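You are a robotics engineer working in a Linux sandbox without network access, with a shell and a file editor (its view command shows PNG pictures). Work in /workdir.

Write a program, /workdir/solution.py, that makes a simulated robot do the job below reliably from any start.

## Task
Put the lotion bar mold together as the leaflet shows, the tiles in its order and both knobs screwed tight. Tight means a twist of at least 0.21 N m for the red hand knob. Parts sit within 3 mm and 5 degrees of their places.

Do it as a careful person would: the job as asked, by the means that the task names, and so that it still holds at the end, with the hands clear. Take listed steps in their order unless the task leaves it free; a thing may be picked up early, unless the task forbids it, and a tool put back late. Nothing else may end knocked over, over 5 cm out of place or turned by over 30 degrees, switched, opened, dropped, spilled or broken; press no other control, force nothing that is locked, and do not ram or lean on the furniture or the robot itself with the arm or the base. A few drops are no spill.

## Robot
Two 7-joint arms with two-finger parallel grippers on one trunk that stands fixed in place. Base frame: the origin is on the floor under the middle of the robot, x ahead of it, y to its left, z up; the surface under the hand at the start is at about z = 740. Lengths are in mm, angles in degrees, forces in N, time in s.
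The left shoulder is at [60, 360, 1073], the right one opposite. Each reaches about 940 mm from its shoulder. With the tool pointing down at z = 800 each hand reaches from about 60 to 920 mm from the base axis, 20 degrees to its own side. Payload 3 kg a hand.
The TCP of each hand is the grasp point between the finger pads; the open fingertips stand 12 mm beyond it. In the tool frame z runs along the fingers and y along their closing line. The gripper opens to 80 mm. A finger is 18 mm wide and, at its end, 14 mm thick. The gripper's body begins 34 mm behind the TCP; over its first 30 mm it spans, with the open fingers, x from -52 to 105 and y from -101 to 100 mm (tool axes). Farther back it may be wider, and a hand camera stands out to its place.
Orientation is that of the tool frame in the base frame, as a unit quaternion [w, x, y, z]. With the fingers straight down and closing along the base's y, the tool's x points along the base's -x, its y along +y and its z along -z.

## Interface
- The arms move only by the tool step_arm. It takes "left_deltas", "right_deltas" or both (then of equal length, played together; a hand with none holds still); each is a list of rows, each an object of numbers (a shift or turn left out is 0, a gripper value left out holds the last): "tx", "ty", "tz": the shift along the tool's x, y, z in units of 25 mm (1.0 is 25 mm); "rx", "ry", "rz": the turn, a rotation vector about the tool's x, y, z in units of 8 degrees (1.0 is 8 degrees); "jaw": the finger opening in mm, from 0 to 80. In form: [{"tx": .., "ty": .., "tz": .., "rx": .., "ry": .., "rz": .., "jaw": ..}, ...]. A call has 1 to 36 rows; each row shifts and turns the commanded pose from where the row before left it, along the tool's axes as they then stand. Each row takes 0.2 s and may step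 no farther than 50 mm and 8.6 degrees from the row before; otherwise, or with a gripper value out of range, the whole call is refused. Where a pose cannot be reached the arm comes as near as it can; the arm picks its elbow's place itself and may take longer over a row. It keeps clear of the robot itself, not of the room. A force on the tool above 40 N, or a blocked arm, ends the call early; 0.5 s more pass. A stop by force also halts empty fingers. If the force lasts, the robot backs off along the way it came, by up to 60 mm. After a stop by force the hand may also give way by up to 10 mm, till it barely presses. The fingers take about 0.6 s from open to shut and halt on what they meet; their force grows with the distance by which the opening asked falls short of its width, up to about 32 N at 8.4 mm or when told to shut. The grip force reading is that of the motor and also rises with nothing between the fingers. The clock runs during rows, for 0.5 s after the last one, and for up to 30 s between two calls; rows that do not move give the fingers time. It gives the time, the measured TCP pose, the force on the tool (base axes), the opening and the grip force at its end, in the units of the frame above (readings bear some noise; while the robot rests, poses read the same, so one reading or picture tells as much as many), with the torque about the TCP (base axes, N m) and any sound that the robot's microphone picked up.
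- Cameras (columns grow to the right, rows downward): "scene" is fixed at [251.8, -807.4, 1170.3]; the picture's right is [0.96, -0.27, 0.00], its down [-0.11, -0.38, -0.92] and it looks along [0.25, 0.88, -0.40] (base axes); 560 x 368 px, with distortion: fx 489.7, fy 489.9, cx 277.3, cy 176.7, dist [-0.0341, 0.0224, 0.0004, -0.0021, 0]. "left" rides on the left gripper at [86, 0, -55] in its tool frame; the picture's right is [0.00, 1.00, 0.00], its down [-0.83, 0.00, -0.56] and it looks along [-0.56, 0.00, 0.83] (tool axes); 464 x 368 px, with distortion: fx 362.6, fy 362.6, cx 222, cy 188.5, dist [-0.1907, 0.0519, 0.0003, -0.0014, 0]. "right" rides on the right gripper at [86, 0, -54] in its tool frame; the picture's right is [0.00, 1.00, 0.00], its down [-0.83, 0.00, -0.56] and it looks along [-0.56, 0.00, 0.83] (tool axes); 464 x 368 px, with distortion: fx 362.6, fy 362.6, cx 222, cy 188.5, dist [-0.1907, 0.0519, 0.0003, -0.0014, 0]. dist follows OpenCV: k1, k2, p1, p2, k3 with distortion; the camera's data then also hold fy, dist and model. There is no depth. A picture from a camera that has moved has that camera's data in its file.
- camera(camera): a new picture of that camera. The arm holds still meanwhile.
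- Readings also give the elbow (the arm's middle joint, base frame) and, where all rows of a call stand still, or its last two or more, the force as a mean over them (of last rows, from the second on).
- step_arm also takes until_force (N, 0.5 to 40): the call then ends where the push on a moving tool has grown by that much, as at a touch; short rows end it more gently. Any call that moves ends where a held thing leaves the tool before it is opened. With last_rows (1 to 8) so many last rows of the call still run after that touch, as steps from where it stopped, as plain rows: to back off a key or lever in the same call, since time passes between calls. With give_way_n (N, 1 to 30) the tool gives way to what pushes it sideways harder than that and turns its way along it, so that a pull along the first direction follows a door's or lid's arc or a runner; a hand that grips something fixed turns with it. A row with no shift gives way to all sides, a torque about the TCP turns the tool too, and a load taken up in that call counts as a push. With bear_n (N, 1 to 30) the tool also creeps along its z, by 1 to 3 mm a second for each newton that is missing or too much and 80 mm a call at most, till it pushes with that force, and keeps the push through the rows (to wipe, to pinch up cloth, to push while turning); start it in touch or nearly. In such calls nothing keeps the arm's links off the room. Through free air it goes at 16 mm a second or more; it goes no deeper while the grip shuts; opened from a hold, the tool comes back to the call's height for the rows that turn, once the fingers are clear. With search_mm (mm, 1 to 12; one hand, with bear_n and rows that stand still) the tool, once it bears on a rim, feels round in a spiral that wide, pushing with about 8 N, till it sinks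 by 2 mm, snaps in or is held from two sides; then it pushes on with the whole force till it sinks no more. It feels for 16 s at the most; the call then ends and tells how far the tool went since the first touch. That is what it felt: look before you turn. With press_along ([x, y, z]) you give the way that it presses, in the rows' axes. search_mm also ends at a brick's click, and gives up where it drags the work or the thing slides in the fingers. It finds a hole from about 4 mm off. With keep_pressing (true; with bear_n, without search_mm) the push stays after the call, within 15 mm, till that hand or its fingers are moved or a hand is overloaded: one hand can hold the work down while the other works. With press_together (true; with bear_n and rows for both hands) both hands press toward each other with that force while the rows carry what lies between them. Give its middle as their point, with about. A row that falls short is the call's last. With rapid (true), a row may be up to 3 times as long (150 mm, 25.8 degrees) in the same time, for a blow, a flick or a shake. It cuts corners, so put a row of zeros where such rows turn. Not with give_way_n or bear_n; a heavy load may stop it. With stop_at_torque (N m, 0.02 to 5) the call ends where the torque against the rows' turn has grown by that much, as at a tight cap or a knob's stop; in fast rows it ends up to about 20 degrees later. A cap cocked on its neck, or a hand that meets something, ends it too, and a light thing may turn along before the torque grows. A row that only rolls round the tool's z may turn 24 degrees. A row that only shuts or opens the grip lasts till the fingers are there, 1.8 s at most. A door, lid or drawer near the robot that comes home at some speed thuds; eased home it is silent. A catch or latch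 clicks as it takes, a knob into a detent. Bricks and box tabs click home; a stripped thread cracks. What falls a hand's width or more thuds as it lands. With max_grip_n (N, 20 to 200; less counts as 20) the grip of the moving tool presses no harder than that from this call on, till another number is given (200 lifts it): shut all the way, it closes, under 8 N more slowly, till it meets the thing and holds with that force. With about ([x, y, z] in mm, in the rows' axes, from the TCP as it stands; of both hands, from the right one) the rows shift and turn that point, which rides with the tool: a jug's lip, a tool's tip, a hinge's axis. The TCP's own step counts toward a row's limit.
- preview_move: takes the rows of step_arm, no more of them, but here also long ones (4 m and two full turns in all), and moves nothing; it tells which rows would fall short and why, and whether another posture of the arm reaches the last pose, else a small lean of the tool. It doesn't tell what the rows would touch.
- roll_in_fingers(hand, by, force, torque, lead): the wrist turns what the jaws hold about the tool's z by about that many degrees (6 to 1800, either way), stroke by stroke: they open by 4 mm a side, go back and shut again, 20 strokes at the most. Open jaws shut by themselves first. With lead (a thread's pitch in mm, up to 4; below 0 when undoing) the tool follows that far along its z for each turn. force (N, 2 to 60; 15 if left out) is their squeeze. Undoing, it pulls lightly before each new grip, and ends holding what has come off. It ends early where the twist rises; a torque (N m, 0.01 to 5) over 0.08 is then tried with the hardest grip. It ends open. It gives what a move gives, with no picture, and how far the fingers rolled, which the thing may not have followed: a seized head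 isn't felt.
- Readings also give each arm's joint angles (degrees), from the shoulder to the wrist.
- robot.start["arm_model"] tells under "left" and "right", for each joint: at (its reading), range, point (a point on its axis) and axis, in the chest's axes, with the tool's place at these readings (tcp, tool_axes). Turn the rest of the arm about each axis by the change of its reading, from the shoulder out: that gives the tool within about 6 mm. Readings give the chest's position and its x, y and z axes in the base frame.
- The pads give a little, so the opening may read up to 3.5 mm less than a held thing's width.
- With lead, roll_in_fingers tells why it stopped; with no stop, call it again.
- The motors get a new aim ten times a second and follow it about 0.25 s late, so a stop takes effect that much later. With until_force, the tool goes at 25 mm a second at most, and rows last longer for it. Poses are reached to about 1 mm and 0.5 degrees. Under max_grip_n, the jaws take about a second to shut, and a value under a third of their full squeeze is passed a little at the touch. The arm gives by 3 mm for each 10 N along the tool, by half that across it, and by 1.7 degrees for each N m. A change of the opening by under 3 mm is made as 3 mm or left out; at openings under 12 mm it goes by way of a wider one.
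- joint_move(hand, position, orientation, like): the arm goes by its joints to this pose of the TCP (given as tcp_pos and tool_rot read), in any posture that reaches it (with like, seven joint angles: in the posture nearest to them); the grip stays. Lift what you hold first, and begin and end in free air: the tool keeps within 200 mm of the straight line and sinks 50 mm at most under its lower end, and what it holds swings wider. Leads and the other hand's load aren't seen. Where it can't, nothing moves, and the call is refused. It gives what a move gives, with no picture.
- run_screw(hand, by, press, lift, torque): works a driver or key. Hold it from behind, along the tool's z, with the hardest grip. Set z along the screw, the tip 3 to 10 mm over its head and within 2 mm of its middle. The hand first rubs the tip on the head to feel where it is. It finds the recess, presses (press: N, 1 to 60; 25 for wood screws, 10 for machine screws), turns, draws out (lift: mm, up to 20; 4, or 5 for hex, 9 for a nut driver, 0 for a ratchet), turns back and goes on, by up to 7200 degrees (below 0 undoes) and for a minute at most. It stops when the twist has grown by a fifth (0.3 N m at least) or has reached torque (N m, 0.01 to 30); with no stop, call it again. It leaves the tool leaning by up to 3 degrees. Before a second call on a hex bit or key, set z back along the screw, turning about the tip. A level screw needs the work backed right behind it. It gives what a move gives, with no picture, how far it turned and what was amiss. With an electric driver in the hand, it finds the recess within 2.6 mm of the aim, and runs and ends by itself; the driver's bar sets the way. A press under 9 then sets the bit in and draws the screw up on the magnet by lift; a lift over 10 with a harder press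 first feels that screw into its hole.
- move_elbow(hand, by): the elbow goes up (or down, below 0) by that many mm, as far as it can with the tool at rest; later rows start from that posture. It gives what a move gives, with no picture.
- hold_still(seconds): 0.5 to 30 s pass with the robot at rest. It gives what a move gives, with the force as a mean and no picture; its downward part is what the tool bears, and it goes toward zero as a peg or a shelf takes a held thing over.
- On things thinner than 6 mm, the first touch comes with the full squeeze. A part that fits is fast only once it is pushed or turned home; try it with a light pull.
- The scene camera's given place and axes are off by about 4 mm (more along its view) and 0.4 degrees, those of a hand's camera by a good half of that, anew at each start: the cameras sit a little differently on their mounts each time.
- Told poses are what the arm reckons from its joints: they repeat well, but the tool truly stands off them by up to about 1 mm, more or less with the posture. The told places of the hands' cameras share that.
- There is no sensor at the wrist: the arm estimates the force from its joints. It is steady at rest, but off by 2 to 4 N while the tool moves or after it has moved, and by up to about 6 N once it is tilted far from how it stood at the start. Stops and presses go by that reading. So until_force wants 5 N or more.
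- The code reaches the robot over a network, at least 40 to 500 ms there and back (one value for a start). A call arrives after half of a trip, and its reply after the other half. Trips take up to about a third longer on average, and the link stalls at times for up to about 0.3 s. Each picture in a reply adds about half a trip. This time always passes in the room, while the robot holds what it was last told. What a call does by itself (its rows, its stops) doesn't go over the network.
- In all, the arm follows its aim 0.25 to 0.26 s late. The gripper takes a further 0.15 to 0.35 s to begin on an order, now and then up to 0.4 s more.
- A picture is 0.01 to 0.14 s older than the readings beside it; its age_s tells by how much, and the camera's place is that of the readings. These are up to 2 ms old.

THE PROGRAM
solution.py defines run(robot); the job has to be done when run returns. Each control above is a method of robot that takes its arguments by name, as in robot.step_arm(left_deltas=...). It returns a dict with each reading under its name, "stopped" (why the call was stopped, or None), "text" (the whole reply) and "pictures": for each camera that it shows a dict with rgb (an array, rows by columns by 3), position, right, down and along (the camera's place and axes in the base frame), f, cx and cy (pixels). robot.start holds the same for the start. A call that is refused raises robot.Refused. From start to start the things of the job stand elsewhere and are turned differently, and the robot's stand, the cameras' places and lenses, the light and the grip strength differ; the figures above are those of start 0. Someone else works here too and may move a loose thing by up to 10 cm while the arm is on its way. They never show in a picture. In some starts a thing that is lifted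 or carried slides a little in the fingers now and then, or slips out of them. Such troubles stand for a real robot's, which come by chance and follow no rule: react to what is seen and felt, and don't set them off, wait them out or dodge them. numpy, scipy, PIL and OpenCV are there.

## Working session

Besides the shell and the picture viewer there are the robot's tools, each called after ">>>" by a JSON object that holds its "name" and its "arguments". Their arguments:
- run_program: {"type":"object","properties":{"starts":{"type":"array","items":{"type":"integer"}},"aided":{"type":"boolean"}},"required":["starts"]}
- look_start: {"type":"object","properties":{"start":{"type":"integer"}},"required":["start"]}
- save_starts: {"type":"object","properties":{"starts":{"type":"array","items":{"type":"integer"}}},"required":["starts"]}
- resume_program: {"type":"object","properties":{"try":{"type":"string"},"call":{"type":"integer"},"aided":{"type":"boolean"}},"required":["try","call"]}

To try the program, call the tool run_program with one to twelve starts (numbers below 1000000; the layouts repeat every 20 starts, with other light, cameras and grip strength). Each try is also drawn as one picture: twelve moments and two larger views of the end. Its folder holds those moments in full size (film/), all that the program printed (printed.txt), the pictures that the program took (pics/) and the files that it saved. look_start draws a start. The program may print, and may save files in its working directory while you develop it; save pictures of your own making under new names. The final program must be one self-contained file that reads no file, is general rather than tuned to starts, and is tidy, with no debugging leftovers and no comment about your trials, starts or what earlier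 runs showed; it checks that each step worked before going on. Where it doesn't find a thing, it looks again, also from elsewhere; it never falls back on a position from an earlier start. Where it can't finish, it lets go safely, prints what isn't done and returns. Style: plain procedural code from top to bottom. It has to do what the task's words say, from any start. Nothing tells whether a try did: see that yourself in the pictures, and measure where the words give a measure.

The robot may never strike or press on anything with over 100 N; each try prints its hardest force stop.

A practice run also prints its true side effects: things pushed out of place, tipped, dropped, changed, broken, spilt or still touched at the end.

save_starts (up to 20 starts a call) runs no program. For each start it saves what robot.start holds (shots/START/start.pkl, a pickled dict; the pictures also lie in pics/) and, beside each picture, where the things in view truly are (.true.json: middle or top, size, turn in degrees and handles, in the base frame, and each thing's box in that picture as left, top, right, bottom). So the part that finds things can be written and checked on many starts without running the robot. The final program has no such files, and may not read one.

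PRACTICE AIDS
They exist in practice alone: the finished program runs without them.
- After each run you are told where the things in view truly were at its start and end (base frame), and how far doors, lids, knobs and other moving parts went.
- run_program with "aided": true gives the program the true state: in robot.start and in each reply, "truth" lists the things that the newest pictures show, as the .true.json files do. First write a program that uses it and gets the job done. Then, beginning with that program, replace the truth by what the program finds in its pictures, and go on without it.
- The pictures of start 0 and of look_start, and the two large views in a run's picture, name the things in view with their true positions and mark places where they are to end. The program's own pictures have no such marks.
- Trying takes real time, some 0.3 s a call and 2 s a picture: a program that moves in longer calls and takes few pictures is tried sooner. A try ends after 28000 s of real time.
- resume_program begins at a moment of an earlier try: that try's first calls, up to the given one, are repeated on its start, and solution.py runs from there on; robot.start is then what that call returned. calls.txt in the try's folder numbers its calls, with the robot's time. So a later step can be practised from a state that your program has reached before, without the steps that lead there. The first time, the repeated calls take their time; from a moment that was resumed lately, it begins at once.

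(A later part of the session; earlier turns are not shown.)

>>> {"name": "run_program", "arguments": {"starts": [68,69,70,71,72,73,74,75,76,77,78,79]}}

```text
start 68: the program ran to its end; ended at 1124 s after 677 calls; force stops 0; side effects: none; picture: runs/024_start68/film.png
truly, at the start (base frame, mm): mold base middle [511.0, 90.0, 790.0], turned -90.0 degrees; honeycomb tile middle [487.0, 309.0, 756.0], turned -70.0 degrees; flower tile middle [641.0, 431.0, 753.0], turned 111.0 degrees; leaf tile middle [570.0, 315.0, 756.0], turned -13.0 degrees; star tile middle [402.0, 414.0, 756.0], turned 40.0 degrees; stripe tile middle [522.0, 478.0, 746.0], turned -68.0 degrees; long mold wall middle [373.0, 90.0, 772.0], turned -90.0 degrees; long mold wall middle [419.0, 90.0, 772.0], turned -90.0 degrees; mold end middle [621.0, -155.0, 769.0], turned 0.0 degrees; mold divider middle [578.0, -155.0, 769.0], turned 0.0 degrees; mold divider middle [535.0, -155.0, 769.0], turned 0.0 degrees; mold divider middle [492.0, -155.0, 769.0], turned 0.0 degrees; mold divider middle [449.0, -155.0, 769.0], turned 0.0 degrees; mold end middle [406.0, -155.0, 769.0], turned 0.0 degrees; clamp frame middle [625.0, 90.0, 766.0], turned -90.0 degrees; red hand knob middle [405.0, 265.0, 760.0], turned 162.0 degrees
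truly, at the end (base frame, mm): mold base middle [508.0, 88.0, 790.0], turned -90.0 degrees; honeycomb tile middle [509.0, 168.0, 776.0], turned -91.0 degrees; flower tile middle [509.0, 128.0, 776.0], turned 89.0 degrees; leaf tile middle [508.0, 88.0, 776.0], turned -91.0 degrees; star tile middle [508.0, 48.0, 776.0], turned -90.0 degrees; stripe tile middle [508.0, 8.0, 776.0], turned -90.0 degrees; long mold wall middle [541.0, 88.0, 786.0], turned -90.0 degrees; long mold wall middle [477.0, 88.0, 786.0], turned -90.0 degrees; mold end middle [509.0, 190.0, 789.0], turned 90.0 degrees; mold divider middle [509.0, 148.0, 789.0], turned 90.0 degrees; mold divider middle [509.0, 108.0, 789.0], turned 90.0 degrees; mold divider middle [508.0, 68.0, 789.0], turned -90.0 degrees; mold divider middle [466.0, -120.0, 761.0], turned -90.0 degrees; mold end middle [508.0, -14.0, 789.0], turned -90.0 degrees; clamp frame middle [625.0, 90.0, 766.0], turned -90.0 degrees; red hand knob middle [405.0, 265.0, 760.0], turned 162.0 degrees
Not done: divider gave up

start 69: the program ran to its end; ended at 1326 s after 526 calls; force stops 0; side effects: none; picture: runs/024_start69/film.png
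truly, at the start (base frame, mm): mold base middle [513.0, 14.0, 790.0], turned -88.0 degrees; honeycomb tile middle [517.0, 205.0, 756.0], turned -170.0 degrees; flower tile middle [452.0, 284.0, 756.0], turned -99.0 degrees; leaf tile middle [639.0, 211.0, 756.0], turned 107.0 degrees; star tile middle [447.0, 422.0, 746.0], turned 176.0 degrees; stripe tile middle [547.0, 437.0, 746.0], turned -34.0 degrees; long mold wall middle [376.0, 9.0, 772.0], turned -88.0 degrees; long mold wall middle [422.0, 11.0, 772.0], turned -88.0 degrees; mold end middle [633.0, -227.0, 769.0], turned 2.0 degrees; mold divider middle [590.0, -228.0, 769.0], turned 2.0 degrees; mold divider middle [547.0, -230.0, 769.0], turned 2.0 degrees; mold divider middle [504.0, -232.0, 769.0], turned 2.0 degrees; mold divider middle [461.0, -233.0, 769.0], turned 2.0 degrees; mold end middle [418.0, -235.0, 769.0], turned 2.0 degrees; clamp frame middle [627.0, 18.0, 766.0], turned -88.0 degrees; red hand knob middle [431.0, 221.0, 760.0], turned -88.0 degrees
truly, at the end (base frame, mm): mold base middle [507.0, 13.0, 790.0], turned -90.0 degrees; honeycomb tile middle [506.0, 93.0, 776.0], turned 91.0 degrees; flower tile middle [507.0, 53.0, 776.0], turned -89.0 degrees; leaf tile middle [507.0, 13.0, 776.0], turned 91.0 degrees; star tile middle [508.0, -27.0, 776.0], turned 90.0 degrees; stripe tile middle [508.0, -67.0, 776.0], turned -90.0 degrees; long mold wall middle [475.0, 13.0, 786.0], turned -90.0 degrees; long mold wall middle [539.0, 14.0, 786.0], turned -90.0 degrees; mold end middle [507.0, -89.0, 789.0], turned -90.0 degrees; mold divider middle [507.0, -47.0, 789.0], turned -90.0 degrees; mold divider middle [507.0, -6.0, 789.0], turned -89.0 degrees; mold divider middle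 [507.0, 33.0, 789.0], turned -90.0 degrees; mold divider middle [507.0, 73.0, 789.0], turned -90.0 degrees; mold end middle [506.0, 115.0, 789.0], turned -89.0 degrees; clamp frame middle [508.0, 14.0, 812.0], turned -90.0 degrees; red hand knob middle [508.0, -120.0, 826.0], turned -159.0 degrees

start 70: the program ran to its end; ended at 1313 s after 585 calls; force stops 0; side effects: none; picture: runs/024_start70/film.png
truly, at the start (base frame, mm): mold base middle [564.0, -16.0, 790.0], turned -88.0 degrees; honeycomb tile middle [569.0, 197.0, 756.0], turned 136.0 degrees; flower tile middle [560.0, 283.0, 756.0], turned 27.0 degrees; leaf tile middle [646.0, 197.0, 756.0], turned -88.0 degrees; star tile middle [629.0, 383.0, 746.0], turned 105.0 degrees; stripe tile middle [488.0, 313.0, 756.0], turned -169.0 degrees; long mold wall middle [426.0, -22.0, 772.0], turned -88.0 degrees; long mold wall middle [472.0, -20.0, 772.0], turned -88.0 degrees; mold end middle [684.0, -256.0, 769.0], turned 2.0 degrees; mold divider middle [641.0, -258.0, 769.0], turned 2.0 degrees; mold divider middle [598.0, -260.0, 769.0], turned 2.0 degrees; mold divider middle [555.0, -262.0, 769.0], turned 2.0 degrees; mold divider middle [512.0, -263.0, 769.0], turned 2.0 degrees; mold end middle [469.0, -265.0, 769.0], turned 2.0 degrees; clamp frame middle [678.0, -11.0, 766.0], turned -88.0 degrees; red hand knob middle [481.0, 191.0, 760.0], turned -88.0 degrees
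truly, at the end (base frame, mm): mold base middle [559.0, -15.0, 790.0], turned -90.0 degrees; honeycomb tile middle [559.0, 65.0, 776.0], turned 90.0 degrees; flower tile middle [559.0, 25.0, 776.0], turned -90.0 degrees; stripe tile middle [559.0, -95.0, 776.0], turned 90.0 degrees; long mold wall middle [528.0, -15.0, 786.0], turned -90.0 degrees; long mold wall middle [592.0, -15.0, 786.0], turned -90.0 degrees; mold end middle [559.0, -117.0, 789.0], turned -91.0 degrees; mold divider middle [559.0, -75.0, 789.0], turned -91.0 degrees; mold divider middle [560.0, -35.0, 789.0], turned -90.0 degrees; mold divider middle [560.0, 5.0, 789.0], turned -90.0 degrees; mold divider middle [560.0, 45.0, 789.0], turned -90.0 degrees; mold end middle [560.0, 87.0, 789.0], turned -90.0 degrees; clamp frame middle [559.0, -15.0, 812.0], turned -90.0 degrees; red hand knob middle [559.0, -148.0, 826.0], turned -158.0 degrees; red hand knob middle [560.0, 118.0, 826.0], turned 31.0 degrees

start 71: the program ran to its end; ended at 1589 s after 570 calls; force stops 0; side effects: none; picture: runs/024_start71/film.png
truly, at the start (base frame, mm): mold base middle [516.0, -48.0, 790.0], turned -89.0 degrees; honeycomb tile middle [504.0, 161.0, 756.0], turned -89.0 degrees; flower tile middle [559.0, 274.0, 756.0], turned 177.0 degrees; leaf tile middle [636.0, 177.0, 756.0], turned 99.0 degrees; star tile middle [549.0, 354.0, 746.0], turned 90.0 degrees; stripe tile middle [456.0, 263.0, 756.0], turned 48.0 degrees; long mold wall middle [378.0, -50.0, 772.0], turned -89.0 degrees; long mold wall middle [424.0, -49.0, 772.0], turned -89.0 degrees; mold end middle [629.0, -292.0, 769.0], turned 1.0 degrees; mold divider middle [586.0, -293.0, 769.0], turned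 1.0 degrees; mold divider middle [543.0, -293.0, 769.0], turned 1.0 degrees; mold divider middle [500.0, -294.0, 769.0], turned 1.0 degrees; mold divider middle [457.0, -294.0, 769.0], turned 1.0 degrees; mold end middle [414.0, -295.0, 769.0], turned 1.0 degrees; clamp frame middle [630.0, -47.0, 766.0], turned -89.0 degrees; red hand knob middle [439.0, 161.0, 760.0], turned -89.0 degrees
truly, at the end (base frame, mm): mold base middle [510.0, -48.0, 790.0], turned -92.0 degrees; honeycomb tile middle [512.0, 32.0, 776.0], turned -91.0 degrees; flower tile middle [511.0, -9.0, 776.0], turned 89.0 degrees; leaf tile middle [510.0, -49.0, 776.0], turned 89.0 degrees; star tile middle [509.0, -89.0, 776.0], turned 88.0 degrees; stripe tile middle [508.0, -129.0, 776.0], turned 88.0 degrees; long mold wall middle [478.0, -48.0, 786.0], turned -92.0 degrees; long mold wall middle [542.0, -49.0, 786.0], turned -92.0 degrees; mold end middle [513.0, 54.0, 789.0], turned -92.0 degrees; mold divider middle [509.0, -108.0, 789.0], turned -91.0 degrees; mold divider middle [510.0, -69.0, 789.0], turned -91.0 degrees; mold divider middle [511.0, -29.0, 789.0], turned -91.0 degrees; mold divider middle [512.0, 12.0, 789.0], turned -92.0 degrees; mold end middle [508.0, -150.0, 789.0], turned -92.0 degrees; clamp frame middle [510.0, -48.0, 812.0], turned -91.0 degrees; red hand knob middle [506.0, -181.0, 826.0], turned -129.0 degrees

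start 72: the program ran to its end; ended at 1276 s after 531 calls; force stops 0; side effects: none; picture: runs/024_start72/film.png
truly, at the start (base frame, mm): mold base middle [506.0, 26.0, 790.0], turned -89.0 degrees; honeycomb tile middle [567.0, 236.0, 756.0], turned -172.0 degrees; flower tile middle [544.0, 415.0, 746.0], turned -94.0 degrees; leaf tile middle [635.0, 230.0, 756.0], turned -26.0 degrees; star tile middle [391.0, 309.0, 756.0], turned -89.0 degrees; stripe tile middle [583.0, 312.0, 756.0], turned 146.0 degrees; long mold wall middle [368.0, 24.0, 772.0], turned -89.0 degrees; long mold wall middle [414.0, 24.0, 772.0], turned -89.0 degrees; mold end middle [621.0, -217.0, 769.0], turned 1.0 degrees; mold divider middle [578.0, -218.0, 769.0], turned 1.0 degrees; mold divider middle [535.0, -219.0, 769.0], turned 1.0 degrees; mold divider middle [492.0, -219.0, 769.0], turned 1.0 degrees; mold divider middle [449.0, -220.0, 769.0], turned 1.0 degrees; mold end middle [406.0, -221.0, 769.0], turned 1.0 degrees; clamp frame middle [620.0, 28.0, 766.0], turned -89.0 degrees; red hand knob middle [427.0, 235.0, 760.0], turned -89.0 degrees
truly, at the end (base frame, mm): mold base middle [502.0, 25.0, 790.0], turned -91.0 degrees; long mold wall middle [470.0, 25.0, 786.0], turned -91.0 degrees; long mold wall middle [534.0, 25.0, 786.0], turned -91.0 degrees; mold end middle [503.0, 127.0, 789.0], turned -91.0 degrees; mold divider middle [502.0, -35.0, 789.0], turned -91.0 degrees; mold divider middle [502.0, 5.0, 789.0], turned -90.0 degrees; mold divider middle [503.0, 45.0, 789.0], turned -91.0 degrees; mold divider middle [503.0, 85.0, 789.0], turned -91.0 degrees; mold end middle [501.0, -77.0, 789.0], turned -91.0 degrees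; clamp frame middle [501.0, 25.0, 812.0], turned -91.0 degrees; red hand knob middle [500.0, -108.0, 826.0], turned -160.0 degrees; red hand knob middle [503.0, 158.0, 826.0], turned -90.0 degrees; guest towel middle [696.0, -453.0, 759.0], its own corners [[640.0, -344.0, 743.0], [624.0, -482.0, 759.0], [586.0, -562.0, 747.0], [714.0, -356.0, 790.0]], 33% lying open

start 73: the program ran to its end; ended at 1459 s after 553 calls; force stops 0; side effects: none; picture: runs/024_start73/film.png
truly, at the start (base frame, mm): mold base middle [503.0, -13.0, 790.0], turned -90.0 degrees; honeycomb tile middle [529.0, 193.0, 756.0], turned -4.0 degrees; flower tile middle [401.0, 274.0, 756.0], turned 68.0 degrees; leaf tile middle [620.0, 196.0, 756.0], turned 176.0 degrees; star tile middle [376.0, 389.0, 746.0], turned 64.0 degrees; stripe tile middle [507.0, 308.0, 756.0], turned 26.0 degrees; long mold wall middle [365.0, -12.0, 772.0], turned -90.0 degrees; long mold wall middle [411.0, -12.0, 772.0], turned -90.0 degrees; mold end middle [612.0, -258.0, 769.0], turned 0.0 degrees; mold divider middle [569.0, -258.0, 769.0], turned 0.0 degrees; mold divider middle [526.0, -258.0, 769.0], turned 0.0 degrees; mold divider middle [483.0, -258.0, 769.0], turned 0.0 degrees; mold divider middle [440.0, -257.0, 769.0], turned 0.0 degrees; mold end middle [397.0, -257.0, 769.0], turned 0.0 degrees; clamp frame middle [617.0, -14.0, 766.0], turned -90.0 degrees; red hand knob middle [430.0, 198.0, 760.0], turned -90.0 degrees
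truly, at the end (base frame, mm): mold base middle [497.0, -14.0, 790.0], turned -93.0 degrees; honeycomb tile middle [502.0, 66.0, 776.0], turned -93.0 degrees; flower tile middle [499.0, 26.0, 776.0], turned 87.0 degrees; leaf tile middle [497.0, -14.0, 776.0], turned 87.0 degrees; star tile middle [495.0, -54.0, 776.0], turned 87.0 degrees; stripe tile middle [493.0, -94.0, 776.0], turned -93.0 degrees; long mold wall middle [465.0, -12.0, 786.0], turned -93.0 degrees; long mold wall middle [529.0, -16.0, 786.0], turned -93.0 degrees; mold end middle [503.0, 88.0, 789.0], turned -93.0 degrees; mold divider middle [494.0, -74.0, 789.0], turned -93.0 degrees; mold divider middle [496.0, -34.0, 789.0], turned -93.0 degrees; mold divider middle [498.0, 6.0, 789.0], turned -93.0 degrees; mold divider middle [501.0, 46.0, 789.0], turned -93.0 degrees; mold end middle [491.0, -116.0, 789.0], turned -93.0 degrees; clamp frame middle [498.0, -14.0, 812.0], turned -93.0 degrees; red hand knob middle [490.0, -147.0, 826.0], turned -150.0 degrees

start 74: the program ran to its end; ended at 1163 s after 506 calls; force stops 0; side effects: none; picture: runs/024_start74/film.png
truly, at the start (base frame, mm): mold base middle [575.0, 115.0, 790.0], turned -90.0 degrees; honeycomb tile middle [596.0, 314.0, 756.0], turned -46.0 degrees; flower tile middle [687.0, 406.0, 756.0], turned 30.0 degrees; leaf tile middle [676.0, 301.0, 756.0], turned 74.0 degrees; star tile middle [591.0, 391.0, 756.0], turned 51.0 degrees; stripe tile middle [608.0, 495.0, 746.0], turned -169.0 degrees; long mold wall middle [437.0, 116.0, 772.0], turned -90.0 degrees; long mold wall middle [483.0, 116.0, 772.0], turned -90.0 degrees; mold end middle [683.0, -131.0, 769.0], turned 0.0 degrees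; mold divider middle [640.0, -131.0, 769.0], turned 0.0 degrees; mold divider middle [597.0, -130.0, 769.0], turned 0.0 degrees; mold divider middle [554.0, -130.0, 769.0], turned 0.0 degrees; mold divider middle [511.0, -130.0, 769.0], turned 0.0 degrees; mold end middle [468.0, -129.0, 769.0], turned 0.0 degrees; clamp frame middle [689.0, 114.0, 766.0], turned -90.0 degrees; red hand knob middle [481.0, 270.0, 760.0], turned 102.0 degrees
truly, at the end (base frame, mm): mold base middle [570.0, 115.0, 790.0], turned -89.0 degrees; long mold wall middle [602.0, 116.0, 786.0], turned -89.0 degrees; long mold wall middle [538.0, 114.0, 786.0], turned -89.0 degrees; mold end middle [572.0, 13.0, 789.0], turned -89.0 degrees; mold divider middle [571.0, 55.0, 789.0], turned -89.0 degrees; mold divider middle [570.0, 135.0, 789.0], turned 91.0 degrees; mold divider middle [571.0, 95.0, 789.0], turned 91.0 degrees; mold divider middle [569.0, 175.0, 789.0], turned 91.0 degrees; mold end middle [569.0, 217.0, 789.0], turned 91.0 degrees; clamp frame middle [570.0, 115.0, 812.0], turned -89.0 degrees; red hand knob middle [568.0, 248.0, 826.0], turned 169.0 degrees; blue prep board middle [575.0, 115.0, 751.0], turned -90.0 degrees

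start 75: the program ran to its end; ended at 1327 s after 563 calls; force stops 0; side effects: none; picture: runs/024_start75/film.png
truly, at the start (base frame, mm): mold base middle [561.0, -10.0, 790.0], turned -90.0 degrees; honeycomb tile middle [551.0, 200.0, 756.0], turned -90.0 degrees; flower tile middle [625.0, 330.0, 754.0], turned 15.0 degrees; leaf tile middle [627.0, 223.0, 756.0], turned -172.0 degrees; star tile middle [541.0, 380.0, 746.0], turned -66.0 degrees; stripe tile middle [697.0, 268.0, 756.0], turned 158.0 degrees; long mold wall middle [423.0, -10.0, 772.0], turned -90.0 degrees; long mold wall middle [469.0, -10.0, 772.0], turned -90.0 degrees; mold end middle [671.0, -255.0, 769.0], turned 0.0 degrees; mold divider middle [628.0, -255.0, 769.0], turned 0.0 degrees; mold divider middle [585.0, -255.0, 769.0], turned 0.0 degrees; mold divider middle [542.0, -255.0, 769.0], turned 0.0 degrees; mold divider middle [499.0, -255.0, 769.0], turned 0.0 degrees; mold end middle [456.0, -255.0, 769.0], turned 0.0 degrees; clamp frame middle [675.0, -10.0, 766.0], turned -90.0 degrees; red hand knob middle [473.0, 182.0, 760.0], turned 87.0 degrees
truly, at the end (base frame, mm): mold base middle [556.0, -10.0, 790.0], turned -91.0 degrees; honeycomb tile middle [557.0, 70.0, 776.0], turned -91.0 degrees; flower tile middle [557.0, 30.0, 776.0], turned -91.0 degrees; leaf tile middle [557.0, -10.0, 776.0], turned 89.0 degrees; stripe tile middle [556.0, -90.0, 776.0], turned 89.0 degrees; long mold wall middle [525.0, -10.0, 786.0], turned -91.0 degrees; long mold wall middle [589.0, -11.0, 786.0], turned -91.0 degrees; mold end middle [555.0, -112.0, 789.0], turned -91.0 degrees; mold divider middle [556.0, -70.0, 789.0], turned -91.0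 degrees; mold divider middle [557.0, -30.0, 789.0], turned -91.0 degrees; mold divider middle [557.0, 10.0, 789.0], turned -91.0 degrees; mold divider middle [558.0, 50.0, 789.0], turned -91.0 degrees; mold end middle [559.0, 92.0, 789.0], turned -91.0 degrees; clamp frame middle [556.0, -10.0, 812.0], turned -91.0 degrees; red hand knob middle [554.0, -143.0, 826.0], turned 41.0 degrees; red hand knob middle [558.0, 123.0, 826.0], turned 77.0 degrees

start 76: the program ran to its end; ended at 1347 s after 568 calls; force stops 0; side effects: none; picture: runs/024_start76/film.png
truly, at the start (base frame, mm): mold base middle [561.0, 40.0, 790.0], turned -90.0 degrees; honeycomb tile middle [564.0, 250.0, 756.0], turned -126.0 degrees; flower tile middle [628.0, 328.0, 756.0], turned -171.0 degrees; leaf tile middle [651.0, 250.0, 756.0], turned -90.0 degrees; star tile middle [501.0, 389.0, 752.0], turned -9.0 degrees; stripe tile middle [619.0, 412.0, 746.0], turned -89.0 degrees; long mold wall middle [423.0, 40.0, 772.0], turned -90.0 degrees; long mold wall middle [469.0, 40.0, 772.0], turned -90.0 degrees; mold end middle [671.0, -205.0, 769.0], turned 0.0 degrees; mold divider middle [628.0, -205.0, 769.0], turned 0.0 degrees; mold divider middle [585.0, -205.0, 769.0], turned 0.0 degrees; mold divider middle [542.0, -205.0, 769.0], turned 0.0 degrees; mold divider middle [499.0, -205.0, 769.0], turned 0.0 degrees; mold end middle [456.0, -205.0, 769.0], turned 0.0 degrees; clamp frame middle [675.0, 40.0, 766.0], turned -90.0 degrees; red hand knob middle [498.0, 240.0, 760.0], turned 86.0 degrees
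truly, at the end (base frame, mm): mold base middle [558.0, 40.0, 790.0], turned -92.0 degrees; long mold wall middle [591.0, 39.0, 786.0], turned -92.0 degrees; long mold wall middle [527.0, 41.0, 786.0], turned -92.0 degrees; mold end middle [555.0, -63.0, 789.0], turned -92.0 degrees; mold divider middle [557.0, -20.0, 789.0], turned -91.0 degrees; mold divider middle [558.0, 19.0, 789.0], turned -92.0 degrees; mold divider middle [559.0, 59.0, 789.0], turned -92.0 degrees; mold divider middle [561.0, 100.0, 789.0], turned -92.0 degrees; mold end middle [562.0, 142.0, 789.0], turned -92.0 degrees; clamp frame middle [559.0, 39.0, 812.0], turned -92.0 degrees; red hand knob middle [554.0, -93.0, 826.0], turned 26.0 degrees; red hand knob middle [563.0, 173.0, 826.0], turned 76.0 degrees

start 77: the program ran to its end; ended at 344 s after 220 calls; force stops 0; side effects: none; picture: runs/024_start77/film.png
truly, at the start (base frame, mm): mold base middle [611.0, -10.0, 790.0], turned -90.0 degrees; honeycomb tile middle [611.0, 195.0, 756.0], turned -49.0 degrees; flower tile middle [492.0, 377.0, 746.0], turned 71.0 degrees; leaf tile middle [748.0, 182.0, 756.0], turned 157.0 degrees; star tile middle [686.0, 342.0, 752.0], turned 180.0 degrees; stripe tile middle [588.0, 358.0, 746.0], turned 80.0 degrees; long mold wall middle [473.0, -10.0, 772.0], turned -90.0 degrees; long mold wall middle [519.0, -10.0, 772.0], turned -90.0 degrees; mold end middle [721.0, -255.0, 769.0], turned 0.0 degrees; mold divider middle [678.0, -255.0, 769.0], turned 0.0 degrees; mold divider middle [635.0, -255.0, 769.0], turned 0.0 degrees; mold divider middle [592.0, -255.0, 769.0], turned 0.0 degrees; mold divider middle [549.0, -255.0, 769.0], turned 0.0 degrees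; mold end middle [506.0, -255.0, 769.0], turned 0.0 degrees; clamp frame middle [725.0, -10.0, 766.0], turned -90.0 degrees; red hand knob middle [527.0, 184.0, 760.0], turned -80.0 degrees
truly, at the end (base frame, mm): mold base middle [611.0, -10.0, 790.0], turned -90.0 degrees; honeycomb tile middle [611.0, 70.0, 776.0], turned -90.0 degrees; flower tile middle [611.0, 30.0, 776.0], turned 91.0 degrees; leaf tile middle [611.0, -10.0, 776.0], turned 91.0 degrees; star tile middle [611.0, -50.0, 776.0], turned 91.0 degrees; stripe tile middle [588.0, 358.0, 746.0], turned 80.0 degrees; long mold wall middle [473.0, -10.0, 772.0], turned -90.0 degrees; long mold wall middle [519.0, -10.0, 772.0], turned -90.0 degrees; mold end middle [721.0, -255.0, 769.0], turned 0.0 degrees; mold divider middle [678.0, -255.0, 769.0], turned 0.0 degrees; mold divider middle [635.0, -255.0, 769.0], turned 0.0 degrees; mold divider middle [592.0, -255.0, 769.0], turned 0.0 degrees; mold divider middle [549.0, -255.0, 769.0], turned 0.0 degrees; mold end middle [506.0, -255.0, 769.0], turned 0.0 degrees; clamp frame middle [725.0, -10.0, 766.0], turned -90.0 degrees; red hand knob middle [527.0, 184.0, 760.0], turned -80.0 degrees
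Not done: orange tile gave up

start 78: the program ran to its end; ended at 1355 s after 528 calls; force stops 0; side effects: none; picture: runs/024_start78/film.png
truly, at the start (base frame, mm): mold base middle [521.0, 14.0, 790.0], turned -91.0 degrees; honeycomb tile middle [541.0, 233.0, 756.0], turned 175.0 degrees; flower tile middle [470.0, 415.0, 746.0], turned -93.0 degrees; leaf tile middle [629.0, 228.0, 756.0], turned 154.0 degrees; star tile middle [444.0, 288.0, 756.0], turned -158.0 degrees; stripe tile middle [525.0, 337.0, 756.0], turned 81.0 degrees; long mold wall middle [383.0, 17.0, 772.0], turned -91.0 degrees; long mold wall middle [429.0, 16.0, 772.0], turned -91.0 degrees; mold end middle [626.0, -233.0, 769.0], turned -1.0 degrees; mold divider middle [583.0, -232.0, 769.0], turned -1.0 degrees; mold divider middle [540.0, -231.0, 769.0], turned -1.0 degrees; mold divider middle [497.0, -230.0, 769.0], turned -1.0 degrees; mold divider middle [454.0, -229.0, 769.0], turned -1.0 degrees; mold end middle [411.0, -228.0, 769.0], turned -1.0 degrees; clamp frame middle [635.0, 12.0, 766.0], turned -91.0 degrees; red hand knob middle [451.0, 226.0, 760.0], turned -91.0 degrees
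truly, at the end (base frame, mm): mold base middle [517.0, 12.0, 790.0], turned -91.0 degrees; honeycomb tile middle [519.0, 92.0, 776.0], turned 89.0 degrees; flower tile middle [518.0, 52.0, 776.0], turned -91.0 degrees; leaf tile middle [517.0, 12.0, 776.0], turned 89.0 degrees; star tile middle [516.0, -28.0, 776.0], turned 89.0 degrees; stripe tile middle [515.0, -68.0, 776.0], turned 89.0 degrees; long mold wall middle [485.0, 13.0, 786.0], turned -91.0 degrees; long mold wall middle [549.0, 11.0, 786.0], turned -91.0 degrees; mold end middle [515.0, -90.0, 789.0], turned -91.0 degrees; mold divider middle [516.0, -48.0, 789.0], turned -91.0 degrees; mold divider middle [516.0, -8.0, 789.0], turned -91.0 degrees; mold divider middle [517.0, 32.0, 789.0], turned -91.0 degrees; mold divider middle [518.0, 72.0, 789.0], turned -92.0 degrees; mold end middle [519.0, 114.0, 789.0], turned -91.0 degrees; clamp frame middle [517.0, 12.0, 812.0], turned -91.0 degrees; red hand knob middle [514.0, -120.0, 826.0], turned -157.0 degrees

start 79: the program ran to its end; ended at 1491 s after 628 calls; force stops 0; side effects: none; picture: runs/024_start79/film.png
truly, at the start (base frame, mm): mold base middle [569.0, -41.0, 790.0], turned -91.0 degrees; honeycomb tile middle [565.0, 198.0, 756.0], turned 138.0 degrees; flower tile middle [679.0, 360.0, 746.0], turned 1.0 degrees; leaf tile middle [652.0, 145.0, 756.0], turned 179.0 degrees; star tile middle [560.0, 273.0, 756.0], turned -11.0 degrees; stripe tile middle [503.0, 365.0, 746.0], turned 86.0 degrees; long mold wall middle [431.0, -40.0, 772.0], turned -91.0 degrees; long mold wall middle [477.0, -40.0, 772.0], turned -91.0 degrees; mold end middle [676.0, -288.0, 769.0], turned -1.0 degrees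; mold divider middle [633.0, -287.0, 769.0], turned -1.0 degrees; mold divider middle [590.0, -287.0, 769.0], turned -1.0 degrees; mold divider middle [547.0, -286.0, 769.0], turned -1.0 degrees; mold divider middle [504.0, -286.0, 769.0], turned -1.0 degrees; mold end middle [461.0, -285.0, 769.0], turned -1.0 degrees; clamp frame middle [683.0, -43.0, 766.0], turned -91.0 degrees; red hand knob middle [496.0, 170.0, 760.0], turned -91.0 degrees
truly, at the end (base frame, mm): mold base middle [562.0, -41.0, 790.0], turned -94.0 degrees; honeycomb tile middle [568.0, 39.0, 776.0], turned 87.0 degrees; flower tile middle [565.0, -1.0, 776.0], turned -93.0 degrees; leaf tile middle [563.0, -41.0, 776.0], turned -93.0 degrees; star tile middle [560.0, -81.0, 776.0], turned -94.0 degrees; stripe tile middle [558.0, -121.0, 776.0], turned 86.0 degrees; long mold wall middle [531.0, -39.0, 786.0], turned -94.0 degrees; long mold wall middle [594.0, -42.0, 786.0], turned -94.0 degrees; mold end middle [557.0, -143.0, 789.0], turned -94.0 degrees; mold divider middle [559.0, -100.0, 789.0], turned -94.0 degrees; mold divider middle [562.0, -60.0, 789.0], turned -93.0 degrees; mold divider middle [564.0, -20.0, 789.0], turned -93.0 degrees; mold divider middle [566.0, 19.0, 789.0], turned -93.0 degrees; mold end middle [569.0, 61.0, 789.0], turned -93.0 degrees; clamp frame middle [562.0, -40.0, 812.0], turned -94.0 degrees; red hand knob middle [554.0, -174.0, 826.0], turned -152.0 degrees
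```

```bash
cd /workdir && python ev.py runs/024_*
```

```text
== runs/024_start68 Not done: divider gave up
   [66] tile purple: plan(l c3.4 t22 w54) PICK-lost@75v23 plan(l c3.6 t15 w54) slid(1,-1,6)@92v29 bear(0,0,-0)@97v30 push1
   [129] tile pink: plan(l c3.1 t0 w54) bear(0,0,-0)@148v46 search(-3,-1,-3)@149v46 push1
   [294] divider pale: plan(l c1.5 t0 w4) slid(-0,-2,-0)@306v90 bear(0,0,-18)@309v90 push2
   [320] divider pale: plan(r c1.3 t0 w4) {SLIP8}@333 LOST@333v94 survey@373v106(4) plan(r c1.4 t0 w4) push-0
   [395] divider pale: survey@430v122(3) survey@464v132(3) survey@498v142(3) survey@532v152(3) survey@566v162(3) survey@600v172(3) survey@634v182(3) survey@668v192(3)
== runs/024_start69 
   [141] tile orange: plan(l c3.3 t0 w54) PICK-lost@147v46 plan(l c3.3 t0 w54) push0
   [261] divider pale: plan(r c1.5 t0 w4) slid(-0,-4,-0)@273v82 bear(-0,-1,-6)@276v82 search(-2,0,-14)@277v82 push3
   [284] divider pale: plan(r c1.3 t0 w4) slid(-0,-4,-0)@296v88 bear(0,0,0)@299v88 push3
   [306] divider pale: plan(r c1.3 t0 w4) bear(0,0,-0)@321v94 search(-3,0,-20)@322v94 push-1
   [425] tighten: t t t t t T T T
== runs/024_start70 
   [118] tile pink: plan(l c3.6 t15 w54) PICK-lost@127v39 plan(l c4.2 t15 w54) PICK-lost@137v43 plan(l c1.8 t0 w54) push1
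   [213] wall pale: plan(l c-0.2 t0 w8) slid(2,1,2)@225v70 bear(0,-0,-0)@230v71 push3
   [366] frame dark: plan(r c4.2 t0 w12) bear(0,0,-0)@381v113 search(-1,0,-7)@382v113 push0
   [421] knob red: plan(l c38.3 t82 w32 REGRIP) setdown@434 plan(l c1.5 t8 w32) push6
   [460] tighten: t t t t t t T t T T
== runs/024_start71 
   [143] tile orange: plan(l c4.0 t8 w54) slid(-0,2,-3)@159v49 bear(1,0,-4)@164v50 push0
   [238] end teal: plan(r c4.7 t0 w8) {SLIP4}@247 LOST@247v72 plan(r c4.7 t0 w8) push0
   [445] tighten: t t t t t t t T T T
== runs/024_start72 
   [116] tile pink: plan(l c3.0 t0 w54) bear(0,-0,0)@135v41 search(0,1,-3)@136v41 push1
   [192] wall pale: plan(l c0.0 t0 w8) bear(0,-0,0)@207v61 push3
   [214] end teal: plan(r c4.9 t0 w8) slid(-2,-2,-1)@229v67 push1
   [238] end teal: plan(r c4.3 t0 w8) bear(0,0,0)@253v73 search(-4,0,-20)@254v73 push0
   [261] divider pale: plan(r c1.6 t0 w4) slid(-0,-4,-0)@273v79 bear(-1,-0,-20)@276v79 push2
   [283] divider pale: plan(r c1.3 t0 w4) slid(-0,-4,-0)@295v85 bear(-0,-0,-18)@298v85 push2
   [305] divider pale: plan(r c1.3 t0 w4) slid(-0,-2,-0)@319v91 bear(0,0,-0)@322v91 push1
   [329] divider pale: plan(r c1.2 t0 w4) slid(-0,-3,-0)@341v97 bear(0,0,-0)@344v97 push2
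   [351] frame dark: plan(r c2.6 t0 w12) bear(0,1,-0)@366v103 search(-3,-0,-20)@367v103 push1
   [430] tighten: t t t t t T T {the twist at the wrist rose to the torque asked for}@525 T
== runs/024_start73 
   [428] tighten: t t t t t t T t T T
== runs/024_start74 
   [283] divider pale: plan(l c0.9 t0 w4) bear(-1,0,-28)@298v85 search(-2,2,-7)@299v85 push-1
   [429] tighten: t t t t {the twist at the wrist rose to the torque asked for}@488 T {the twist at the wrist rose to the torque asked for}@500 T
== runs/024_start75 
   [68] tile purple: plan(l c5.7 t0 w54) slid(0,0,3)@84v25 push0
   [95] tile green: plan(l c2.2 t0 w54) slid(-0,2,-3)@111v34 push0
   [398] knob red: plan(l c3.5 t52 w32 REGRIP) setdown@411 plan(l c1.4 t8 w32) bear(-0,0,-5)@431v126 push7
   [438] tighten: t t t t t t {the twist at the wrist rose to the torque asked for}@521 T t {the twist at the wrist rose to the torque asked for}@545 T T
== runs/024_start76 
   [118] tile pink: plan(l c5.1 t0 w54) bear(0,0,-0)@137v41 search(-0,2,-4)@138v41 push-0
   [301] divider pale: plan(r c1.2 t0 w4) slid(-0,-2,0)@313v91 bear(0,-0,-0)@316v91 push2
   [402] knob red: plan(l c3.4 t52 w32 REGRIP) setdown@415 plan(l c1.4 t0 w32) bear(0,0,-0)@435v125 search(-0,0,-4)@436v125 push7
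   [443] tighten: t t t t t t T t T T
== runs/024_start77 Not done: orange tile gave up
   [141] tile orange: plan(l c4.0 t0 w54) PICK-lost@150v47 plan(l c3.9 t0 w54) PICK-lost@157v50 plan(l c3.9 t0 w54) PICK-lost@163v53 plan(l c3.9 t0 w54) PICK-lost@172v57 plan(l c3.9 t0 w54) PICK-lost@179v60 plan(l c3.9 t0 w54) PICK-lost@188v64 plan(l c3.9 t0 w54) PICK-lost@198v68 plan(l c3.9 t0 w54) PICK-lost@208v72
== runs/024_start78 
   [141] tile orange: plan(l c3.5 t8 w54) slid(-0,2,-3)@159v49 push0
   [299] divider pale: plan(r c1.3 t0 w4) {SLIP5}@307 plan(r c1.3 t0 w4) push-0
   [410] knob red: plan(l c42.3 t82 w32 REGRIP) setdown@425 plan(l c1.6 t8 w32) push7
   [451] tighten: t t t t {the twist at the wrist rose to the torque asked for}@510 T {the twist at the wrist rose to the torque asked for}@522 T
== runs/024_start79 
   [91] tile green: plan(l c1.7 t0 w34 REGRIP) setdown@108 plan(l c2.5 t0 w54) {SLIP6}@122 LOST@122v36 plan(l c3.2 t0 w54) push0
   [174] tile orange: plan(l c3.6 t8 w54) slid(1,8,-0)@190v58 push-0
   [241] end teal: plan(r c4.4 t0 w8) slid(-1,-3,-0)@256v76 push1
   [286] divider pale: plan(r c1.3 t0 w4) slid(-0,-4,-0)@298v88 bear(0,-0,-0)@301v88 push3
   [308] divider pale: plan(r c1.3 t0 w4) slid(-0,-3,-0)@320v94 bear(-0,0,-19)@323v94 push2
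   [330] divider pale: plan(r c1.3 t0 w4) slid(-0,-3,-0)@342v100 bear(-0,1,0)@345v100 push2
   [352] divider pale: plan(r c1.2 t0 w4) slid(-0,-2,0)@364v106 push1
   [398] knob red: plan(l c1.8 t0 w32) PICK-lost@411v120 INSPECT-no@416v122 survey@449v132(2) plan(l c1.8 t8 w32) push8
   [503] tighten: t t t t t t t {the twist at the wrist rose to the torque asked for}@598 T {the twist at the wrist rose to the torque asked for}@610 T {the twist at the wrist rose to the torque asked for}@622 T
```

```bash
cd /workdir && cat lr.sh; cat ov.py | head -40; ./lr.sh 024_start77 141 165 "" 230
```

```text
#!/bin/bash
# usage: lr.sh RUNDIR FROMCALL TOCALL [grep pattern] [width]
awk -F'[][ ]' -v a=$2 -v b=$3 '$2>=a && $2<=b' runs/$1/log.txt | grep -v "fit [a-z]* \[[0-9]*, " | sed -E 's/elb \[[^]]*\] (q7 [-0-9.]*|q \[[^]]*\])//; s/ +/ /g' | grep -E "${4:-.}" | cut -c1-${5:-200}
"""ov.py cols scale start:view ... : views with the last fits drawn"""
from dv import *
cols=int(sys.argv[1]); sc=float(sys.argv[2]); ims=[]
for a in sys.argv[3:]:
    r,n=a.split(':'); n=int(n); r=sorted(glob.glob(f'runs/*_start{r}'))[-1] if '_' not in r else 'runs/'+r
    best={}
    for ns,k,g,(p,s),o,kw in fits(r):
        if n==ns[-1] and (k not in best or s>best[k][1]): best[k]=(p,s,kw.get('form'),[(SHAPES[a],b) for a,b in o if a!='mold'])
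    v=vv(r,n); im=draw(v,[],sc,rot=False)
    for k,(p,s,form,o) in best.items():
        form=SHAPES.get(k,form)
        if form is None: continue
        if p[2,3]<300: p=v['tool']@p
        pr=edge_probes(v,form,p,o,3)
        if not len(pr['points']): continue
        off,w=nearest_edges(pr,1.5)
        for q,o_,ww in zip(pr['pixels'],off,w):
            q=(q+0.5)*sc-0.5
            cv2.circle(im,(int(q[0]*16),int(q[1]*16)),12,((0,255,0) if k!='mold' else (255,255,0)) if abs(o_)<1 and ww>0.3 else ((0,0,255) if k!='mold' else (255,0,255)),-1,cv2.LINE_AA,4)
    im=cv2.rotate(im,cv2.ROTATE_180); cv2.putText(im,a+' '+' '.join(f'{k}{b[1]:.2f}' for k,b in best.items()),(100,18),0,0.55,(0,255,255),2); ims.append(im)
sheet(ims,'tmp/a.png',cols)
[141 224s] look 43
[141 224s] MISFIT [ ] pink tile <[610.1 -49.1 770.4] h0.9 l0.9> <[40. 0. 20.] h90.0 l0.0> -> <[ 0.1 -0.4 0. ] h0.9 l0.1> (0.8s)
[141 224s] SITS pink tile <[610.1 -49.1 770.4] h0.9 l0.9> <[40. 0. 20.] h90.0 l0.0> <[ 0.1 -0.4 0. ] h0.9 l0.1> -> True (0.0s)
[141 224s] SEE_HOME pink tile <[610.1 -49.1 770.4] h0.9 l0.9> <[40. 0. 20.] h90.0 l0.0> -> seated (1.1s)
[141 224s] INSERT -> seated (1.5s)
[141 224s] MOUNT tile orange
[142 229s] move l [592.6 384.1 857.8] miss [-0.3 0.08 0.02 0.03 -0.41 -0.21] F [-0.3 0.4 -0.8] w 79.9 {} 
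[143 229s] look 44
[144 232s] move l [562.4 371.6 857.8] miss [ 0.75 0.21 0.42 -0.03 -0.11 -0.02] F [-0.2 1.3 -2.2] w 79.9 {} 
[145 232s] look 45
[145 232s] INSPECT orange tile <[588.1 356.6 737.7] h170.4 l0.0> -> True (1.0s)
[145 232s] CHOOSE -> PLAN orange tile <[588.1 356.6 737.7] h170.4 l0.0> left cost 4.0 grip <[ 0. 2. 15.8] h-90.0 l180.0> w54 tilt None seat <[80. 0. 20.] h-90.0 l0.0> (0.4s)
[146 236s] move l [587.8 354.7 850. ] miss [-0.08 -0.38 -0.13 0.03 0.32 -0.03] F [-0.9 0.5 0.8] w 79.9 {} 
[147 236s] look 46
[147 236s] fit tile [46] [ 0.46 0.11 0. 0. 0. -0.18] 0.51
[148 238s] move l [587.8 354.5 849.9] miss [ 0.26 -0.09 0.14 -0.07 0.09 0.07] F [-1. 0.4 0.7] w 65.1 {'jaw': 65.0, 'rest': 0} 
[149 240s] move l [587.3 354.6 775.4] miss [ 0.09 -0.15 0.26 -0.06 0.25 0.23] F [-0.4 0.3 0.9] w 65.1 {'pace': 15, 'rest': 2} 
[150 240s] look 47
[150 240s] PICK -> lost (0.2s)
[151 242s] move l [594.6 382.6 866.5] miss [-0.21 0. 0.07 0.05 -0.25 -0.21] F [-0.7 0.5 0.2] w 65.1 {} 
[152 244s] move l [594.5 382.6 866.5] miss [ 0.1 -0.3 0.04 0.05 0.03 -0.1 ] F [-0.8 0.8 -0.3] w 79.9 {'jaw': 80.0} 
[153 244s] look 48
[154 247s] move l [564.4 370. 866.5] miss [ 0.14 0.13 0.17 0.11 -0.03 0.2 ] F [ 0. 1.3 -0.3] w 79.9 {} 
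[155 247s] look 49
[155 247s] INSPECT orange tile <[587.7 357.4 738.3] h170.5 l0.0> -> True (1.0s)
[155 247s] SEARCH_FOR orange tile <[587.7 357.4 738.3] h170.5 l0.0> -> None (1.0s)
[155 247s] CHOOSE -> PLAN orange tile <[587.7 357.4 738.3] h170.5 l0.0> left cost 3.9 grip <[ 0. 2. 15.8] h-90.0 l180.0> w54 tilt None seat <[80. 0. 20.] h-90.0 l0.0> (0.4s)
[156 251s] move l [587.3 355.4 850. ] miss [ 0.3 -0.32 -0.73 -0.07 0.09 0.05] F [-1.3 0.7 -0.1] w 79.9 {} 
[157 251s] look 50
[157 251s] fit tile [50] [ 1.18 -0.29 0.02 0. 0. -0.2 ] 0.5
[157 251s] PICK -> lost (0.1s)
[158 253s] move l [594.6 383.3 866.5] miss [ 0.11 0.03 -0.13 -0.07 0.09 0.21] F [ 0.5 -0.6 -0.7] w 79.9 {} 
[159 253s] look 51
[160 256s] move l [564.4 370.8 866.5] miss [-0.35 0.66 -0.63 -0.17 -0.19 0.09] F [ 0.5 0.3 -0.3] w 79.9 {} 
[161 256s] look 52
[161 256s] INSPECT orange tile <[587.5 356.9 738.1] h170.4 l0.0> -> True (1.1s)
[161 256s] SEARCH_FOR orange tile <[587.5 356.9 738.1] h170.4 l0.0> -> None (1.1s)
[161 256s] CHOOSE -> PLAN orange tile <[587.5 356.9 738.1] h170.4 l0.0> left cost 3.9 grip <[ 0. 2. 15.8] h-90.0 l180.0> w54 tilt None seat <[80. 0. 20.] h-90.0 l0.0> (0.4s)
[162 260s] move l [587.2 355. 850. ] miss [ 0.32 -0.4 -0.43 0.15 -0.18 -0.03] F [ 0.1 1.6 -0.2] w 79.9 {} 
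[163 260s] look 53
[163 260s] fit tile [53] [ 1.21 -0.72 0.01 0. 0. -0.26] 0.5
[163 260s] PICK -> lost (0.1s)
[164 262s] move l [594.5 382.9 866.5] miss [-0.17 0.55 0.37 0.14 -0.18 -0.27] F [-0.3 0.1 -1.4] w 79.9 {} 
[165 262s] look 54
```

```bash
cd /workdir && python ov.py 2 1.6 024_start77:44 024_start77:45 024_start77:46 024_start77:47
```

```text
(no output)
```

View /workdir/tmp/a.png

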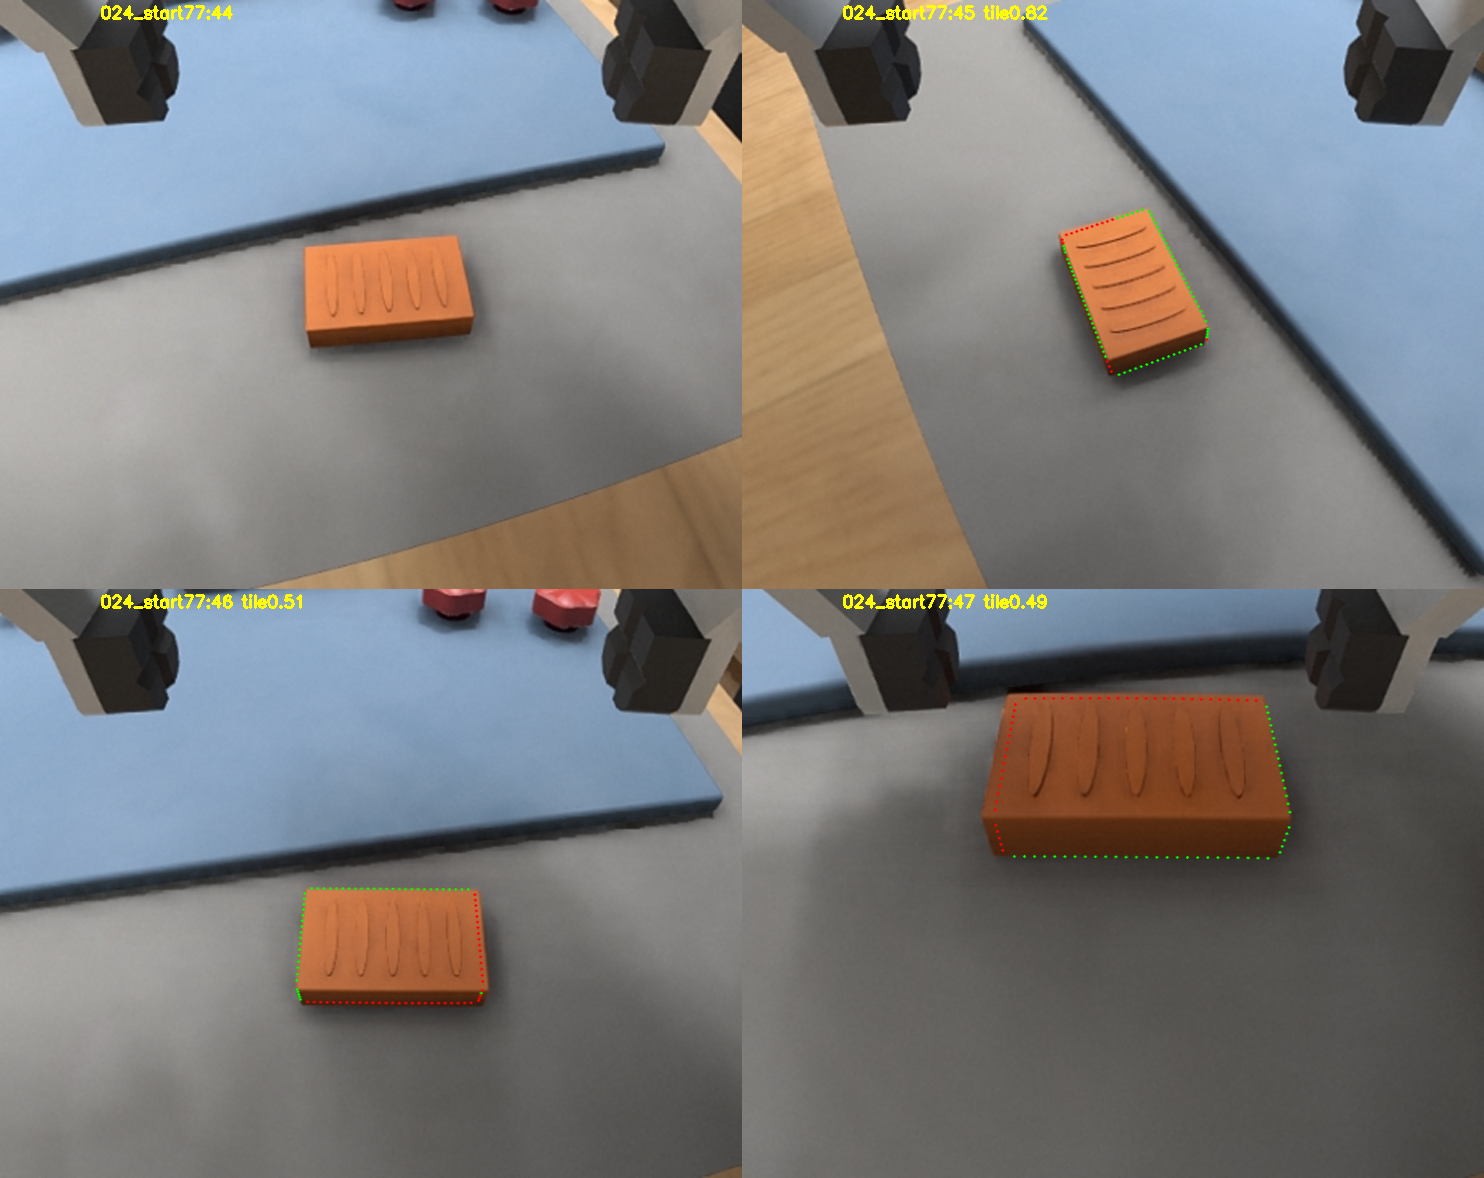

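```bash
cd /workdir && python ov.py 3 1.2 024_start68:23 024_start69:46 024_start70:39 024_start70:43 024_start79:120 024_start79:122; for a in "68 66 76" "69 141 148" "70 118 138" "79 398 416"; do set -- $a; echo == $1; ./lr.sh 024_start$1 $2 $3 "INSPECT|CHOOSE|PICK|fit|NOT" 200; done; grep -h "INSPECT" runs/024_*/log.txt | sed -E 's/.*<\[ *[-0-9.]+ +[-0-9.]+ +([0-9.]+) *\] h[-0-9.]+ l([0-9.]+)>.*/\1 \2/' | awk '$2==0{printf "%s ", $1}'
```

```text
== 68
[70 114s] INSPECT purple tile <[640.6 427.4 747.2] h-157.8 l23.1> -> True (0.9s)
[70 114s] CHOOSE -> PLAN purple tile <[640.6 427.4 747.2] h-157.8 l23.1> left cost 3.4 grip <[ 0. 6.2 15.6] h-90.0 l157.5> w54 tilt None seat <[-40. 0. 20.] h-90.0 l0.0> (1.0s)
[72 118s] fit tile [22] [-0.67 0.26 -0.09 0. -0. -0. ] 0.61
[75 122s] PICK -> lost (0.2s)
== 69
[145 246s] INSPECT orange tile <[548.2 435.8 738.5] h55.8 l0.0> -> True (1.0s)
[145 246s] CHOOSE -> PLAN orange tile <[548.2 435.8 738.5] h55.8 l0.0> left cost 3.3 grip <[-0. -2. 15.8] h90.0 l180.0> w54 tilt None seat <[80. 0. 20.] h90.0 l0.0> (0.4s)
[147 248s] fit tile [46] [ 0.22 0.7 0.02 -0. 0. 0.04] 0.5
[147 248s] PICK -> lost (0.1s)
== 70
[122 173s] INSPECT pink tile <[628.2 380.5 739.2] h14.9 l19.0> -> True (1.1s)
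[122 173s] CHOOSE -> PLAN pink tile <[628.2 380.5 739.2] h14.9 l19.0> left cost 3.6 grip <[ 0. 0.6 15.9] h90.0 l165.0> w54 tilt None seat <[40. 0. 20.] h90.0 l0.0> (1.1s)
[124 177s] fit tile [38] [ 0.78 0.19 -0.01 -0.01 -0. -0. ] 0.76
[127 180s] PICK -> lost (0.2s)
[132 187s] INSPECT pink tile <[627.4 380.8 739.7] h14.0 l19.3> -> True (1.0s)
[132 187s] CHOOSE -> PLAN pink tile <[627.4 380.8 739.7] h14.0 l19.3> left cost 4.2 grip <[ 0. 4.5 14.9] h90.0 l165.0> w54 tilt None seat <[40. 0. 20.] h90.0 l0.0> (1.5s)
[134 191s] fit tile [42] [ 1.06 -0.08 0.09 -0.01 0.1 0.27] 0.8
[137 194s] PICK -> lost (0.2s)
== 79
[402 681s] INSPECT red knob <[438.5 151.9 750.5] h48.3 l0.0> -> True (1.8s)
[406 688s] INSPECT red knob <[495.5 169.4 750.2] h59.3 l0.0> -> True (1.8s)
[406 688s] CHOOSE -> PLAN red knob <[438.5 151.9 750.5] h48.3 l0.0> left cost 1.8 grip <[ 0. 0. 15.8] h60.0 l180.0> w32 tilt None seat <[133. 0. 66.] h120.0 l0.0> (1.7s)
[408 694s] fit knob [119] [ 0.31 0.4 -0.06 -0. 0. -0.46] 1.0
[411 698s] PICK -> lost (0.3s)
[416 705s] INSPECT red knob <[438.4 152.4 750. ] h47.9 l0.0> -> False (0.4s)
751.2 750.6 752.3 740.6 750.7 750.1 750.3 740.2 738.5 739.1 751.3 750.4 751.3 750.1 750.1 740.6 750.6 750.1 751.2 751. 750.6 741. 750.9 750.9 750.8 750.5 739.6 750.7 751.8 750.5 750.3 750.6 750. 749. 749.8 740.4 749.6 749.2 749.4 751.2 750.8 751.1 751.2 740.9 751. 750.5 750.8 750.4 740.6 750.3 750.6 750.3 752.1 751.1 750.7 741.2 751.1 751.3 750.6 739.6 750.6 737.7 738.3 738.1 738.7 738.2 738.4 738.8 738.5 738.8 750.8 740.3 751. 750.9 750.3 750.4 750.7 750.8 740.8 750.5 750.4 750.2 750.7 740.7 750.5 750.2 750. 750.3 750.5 
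```

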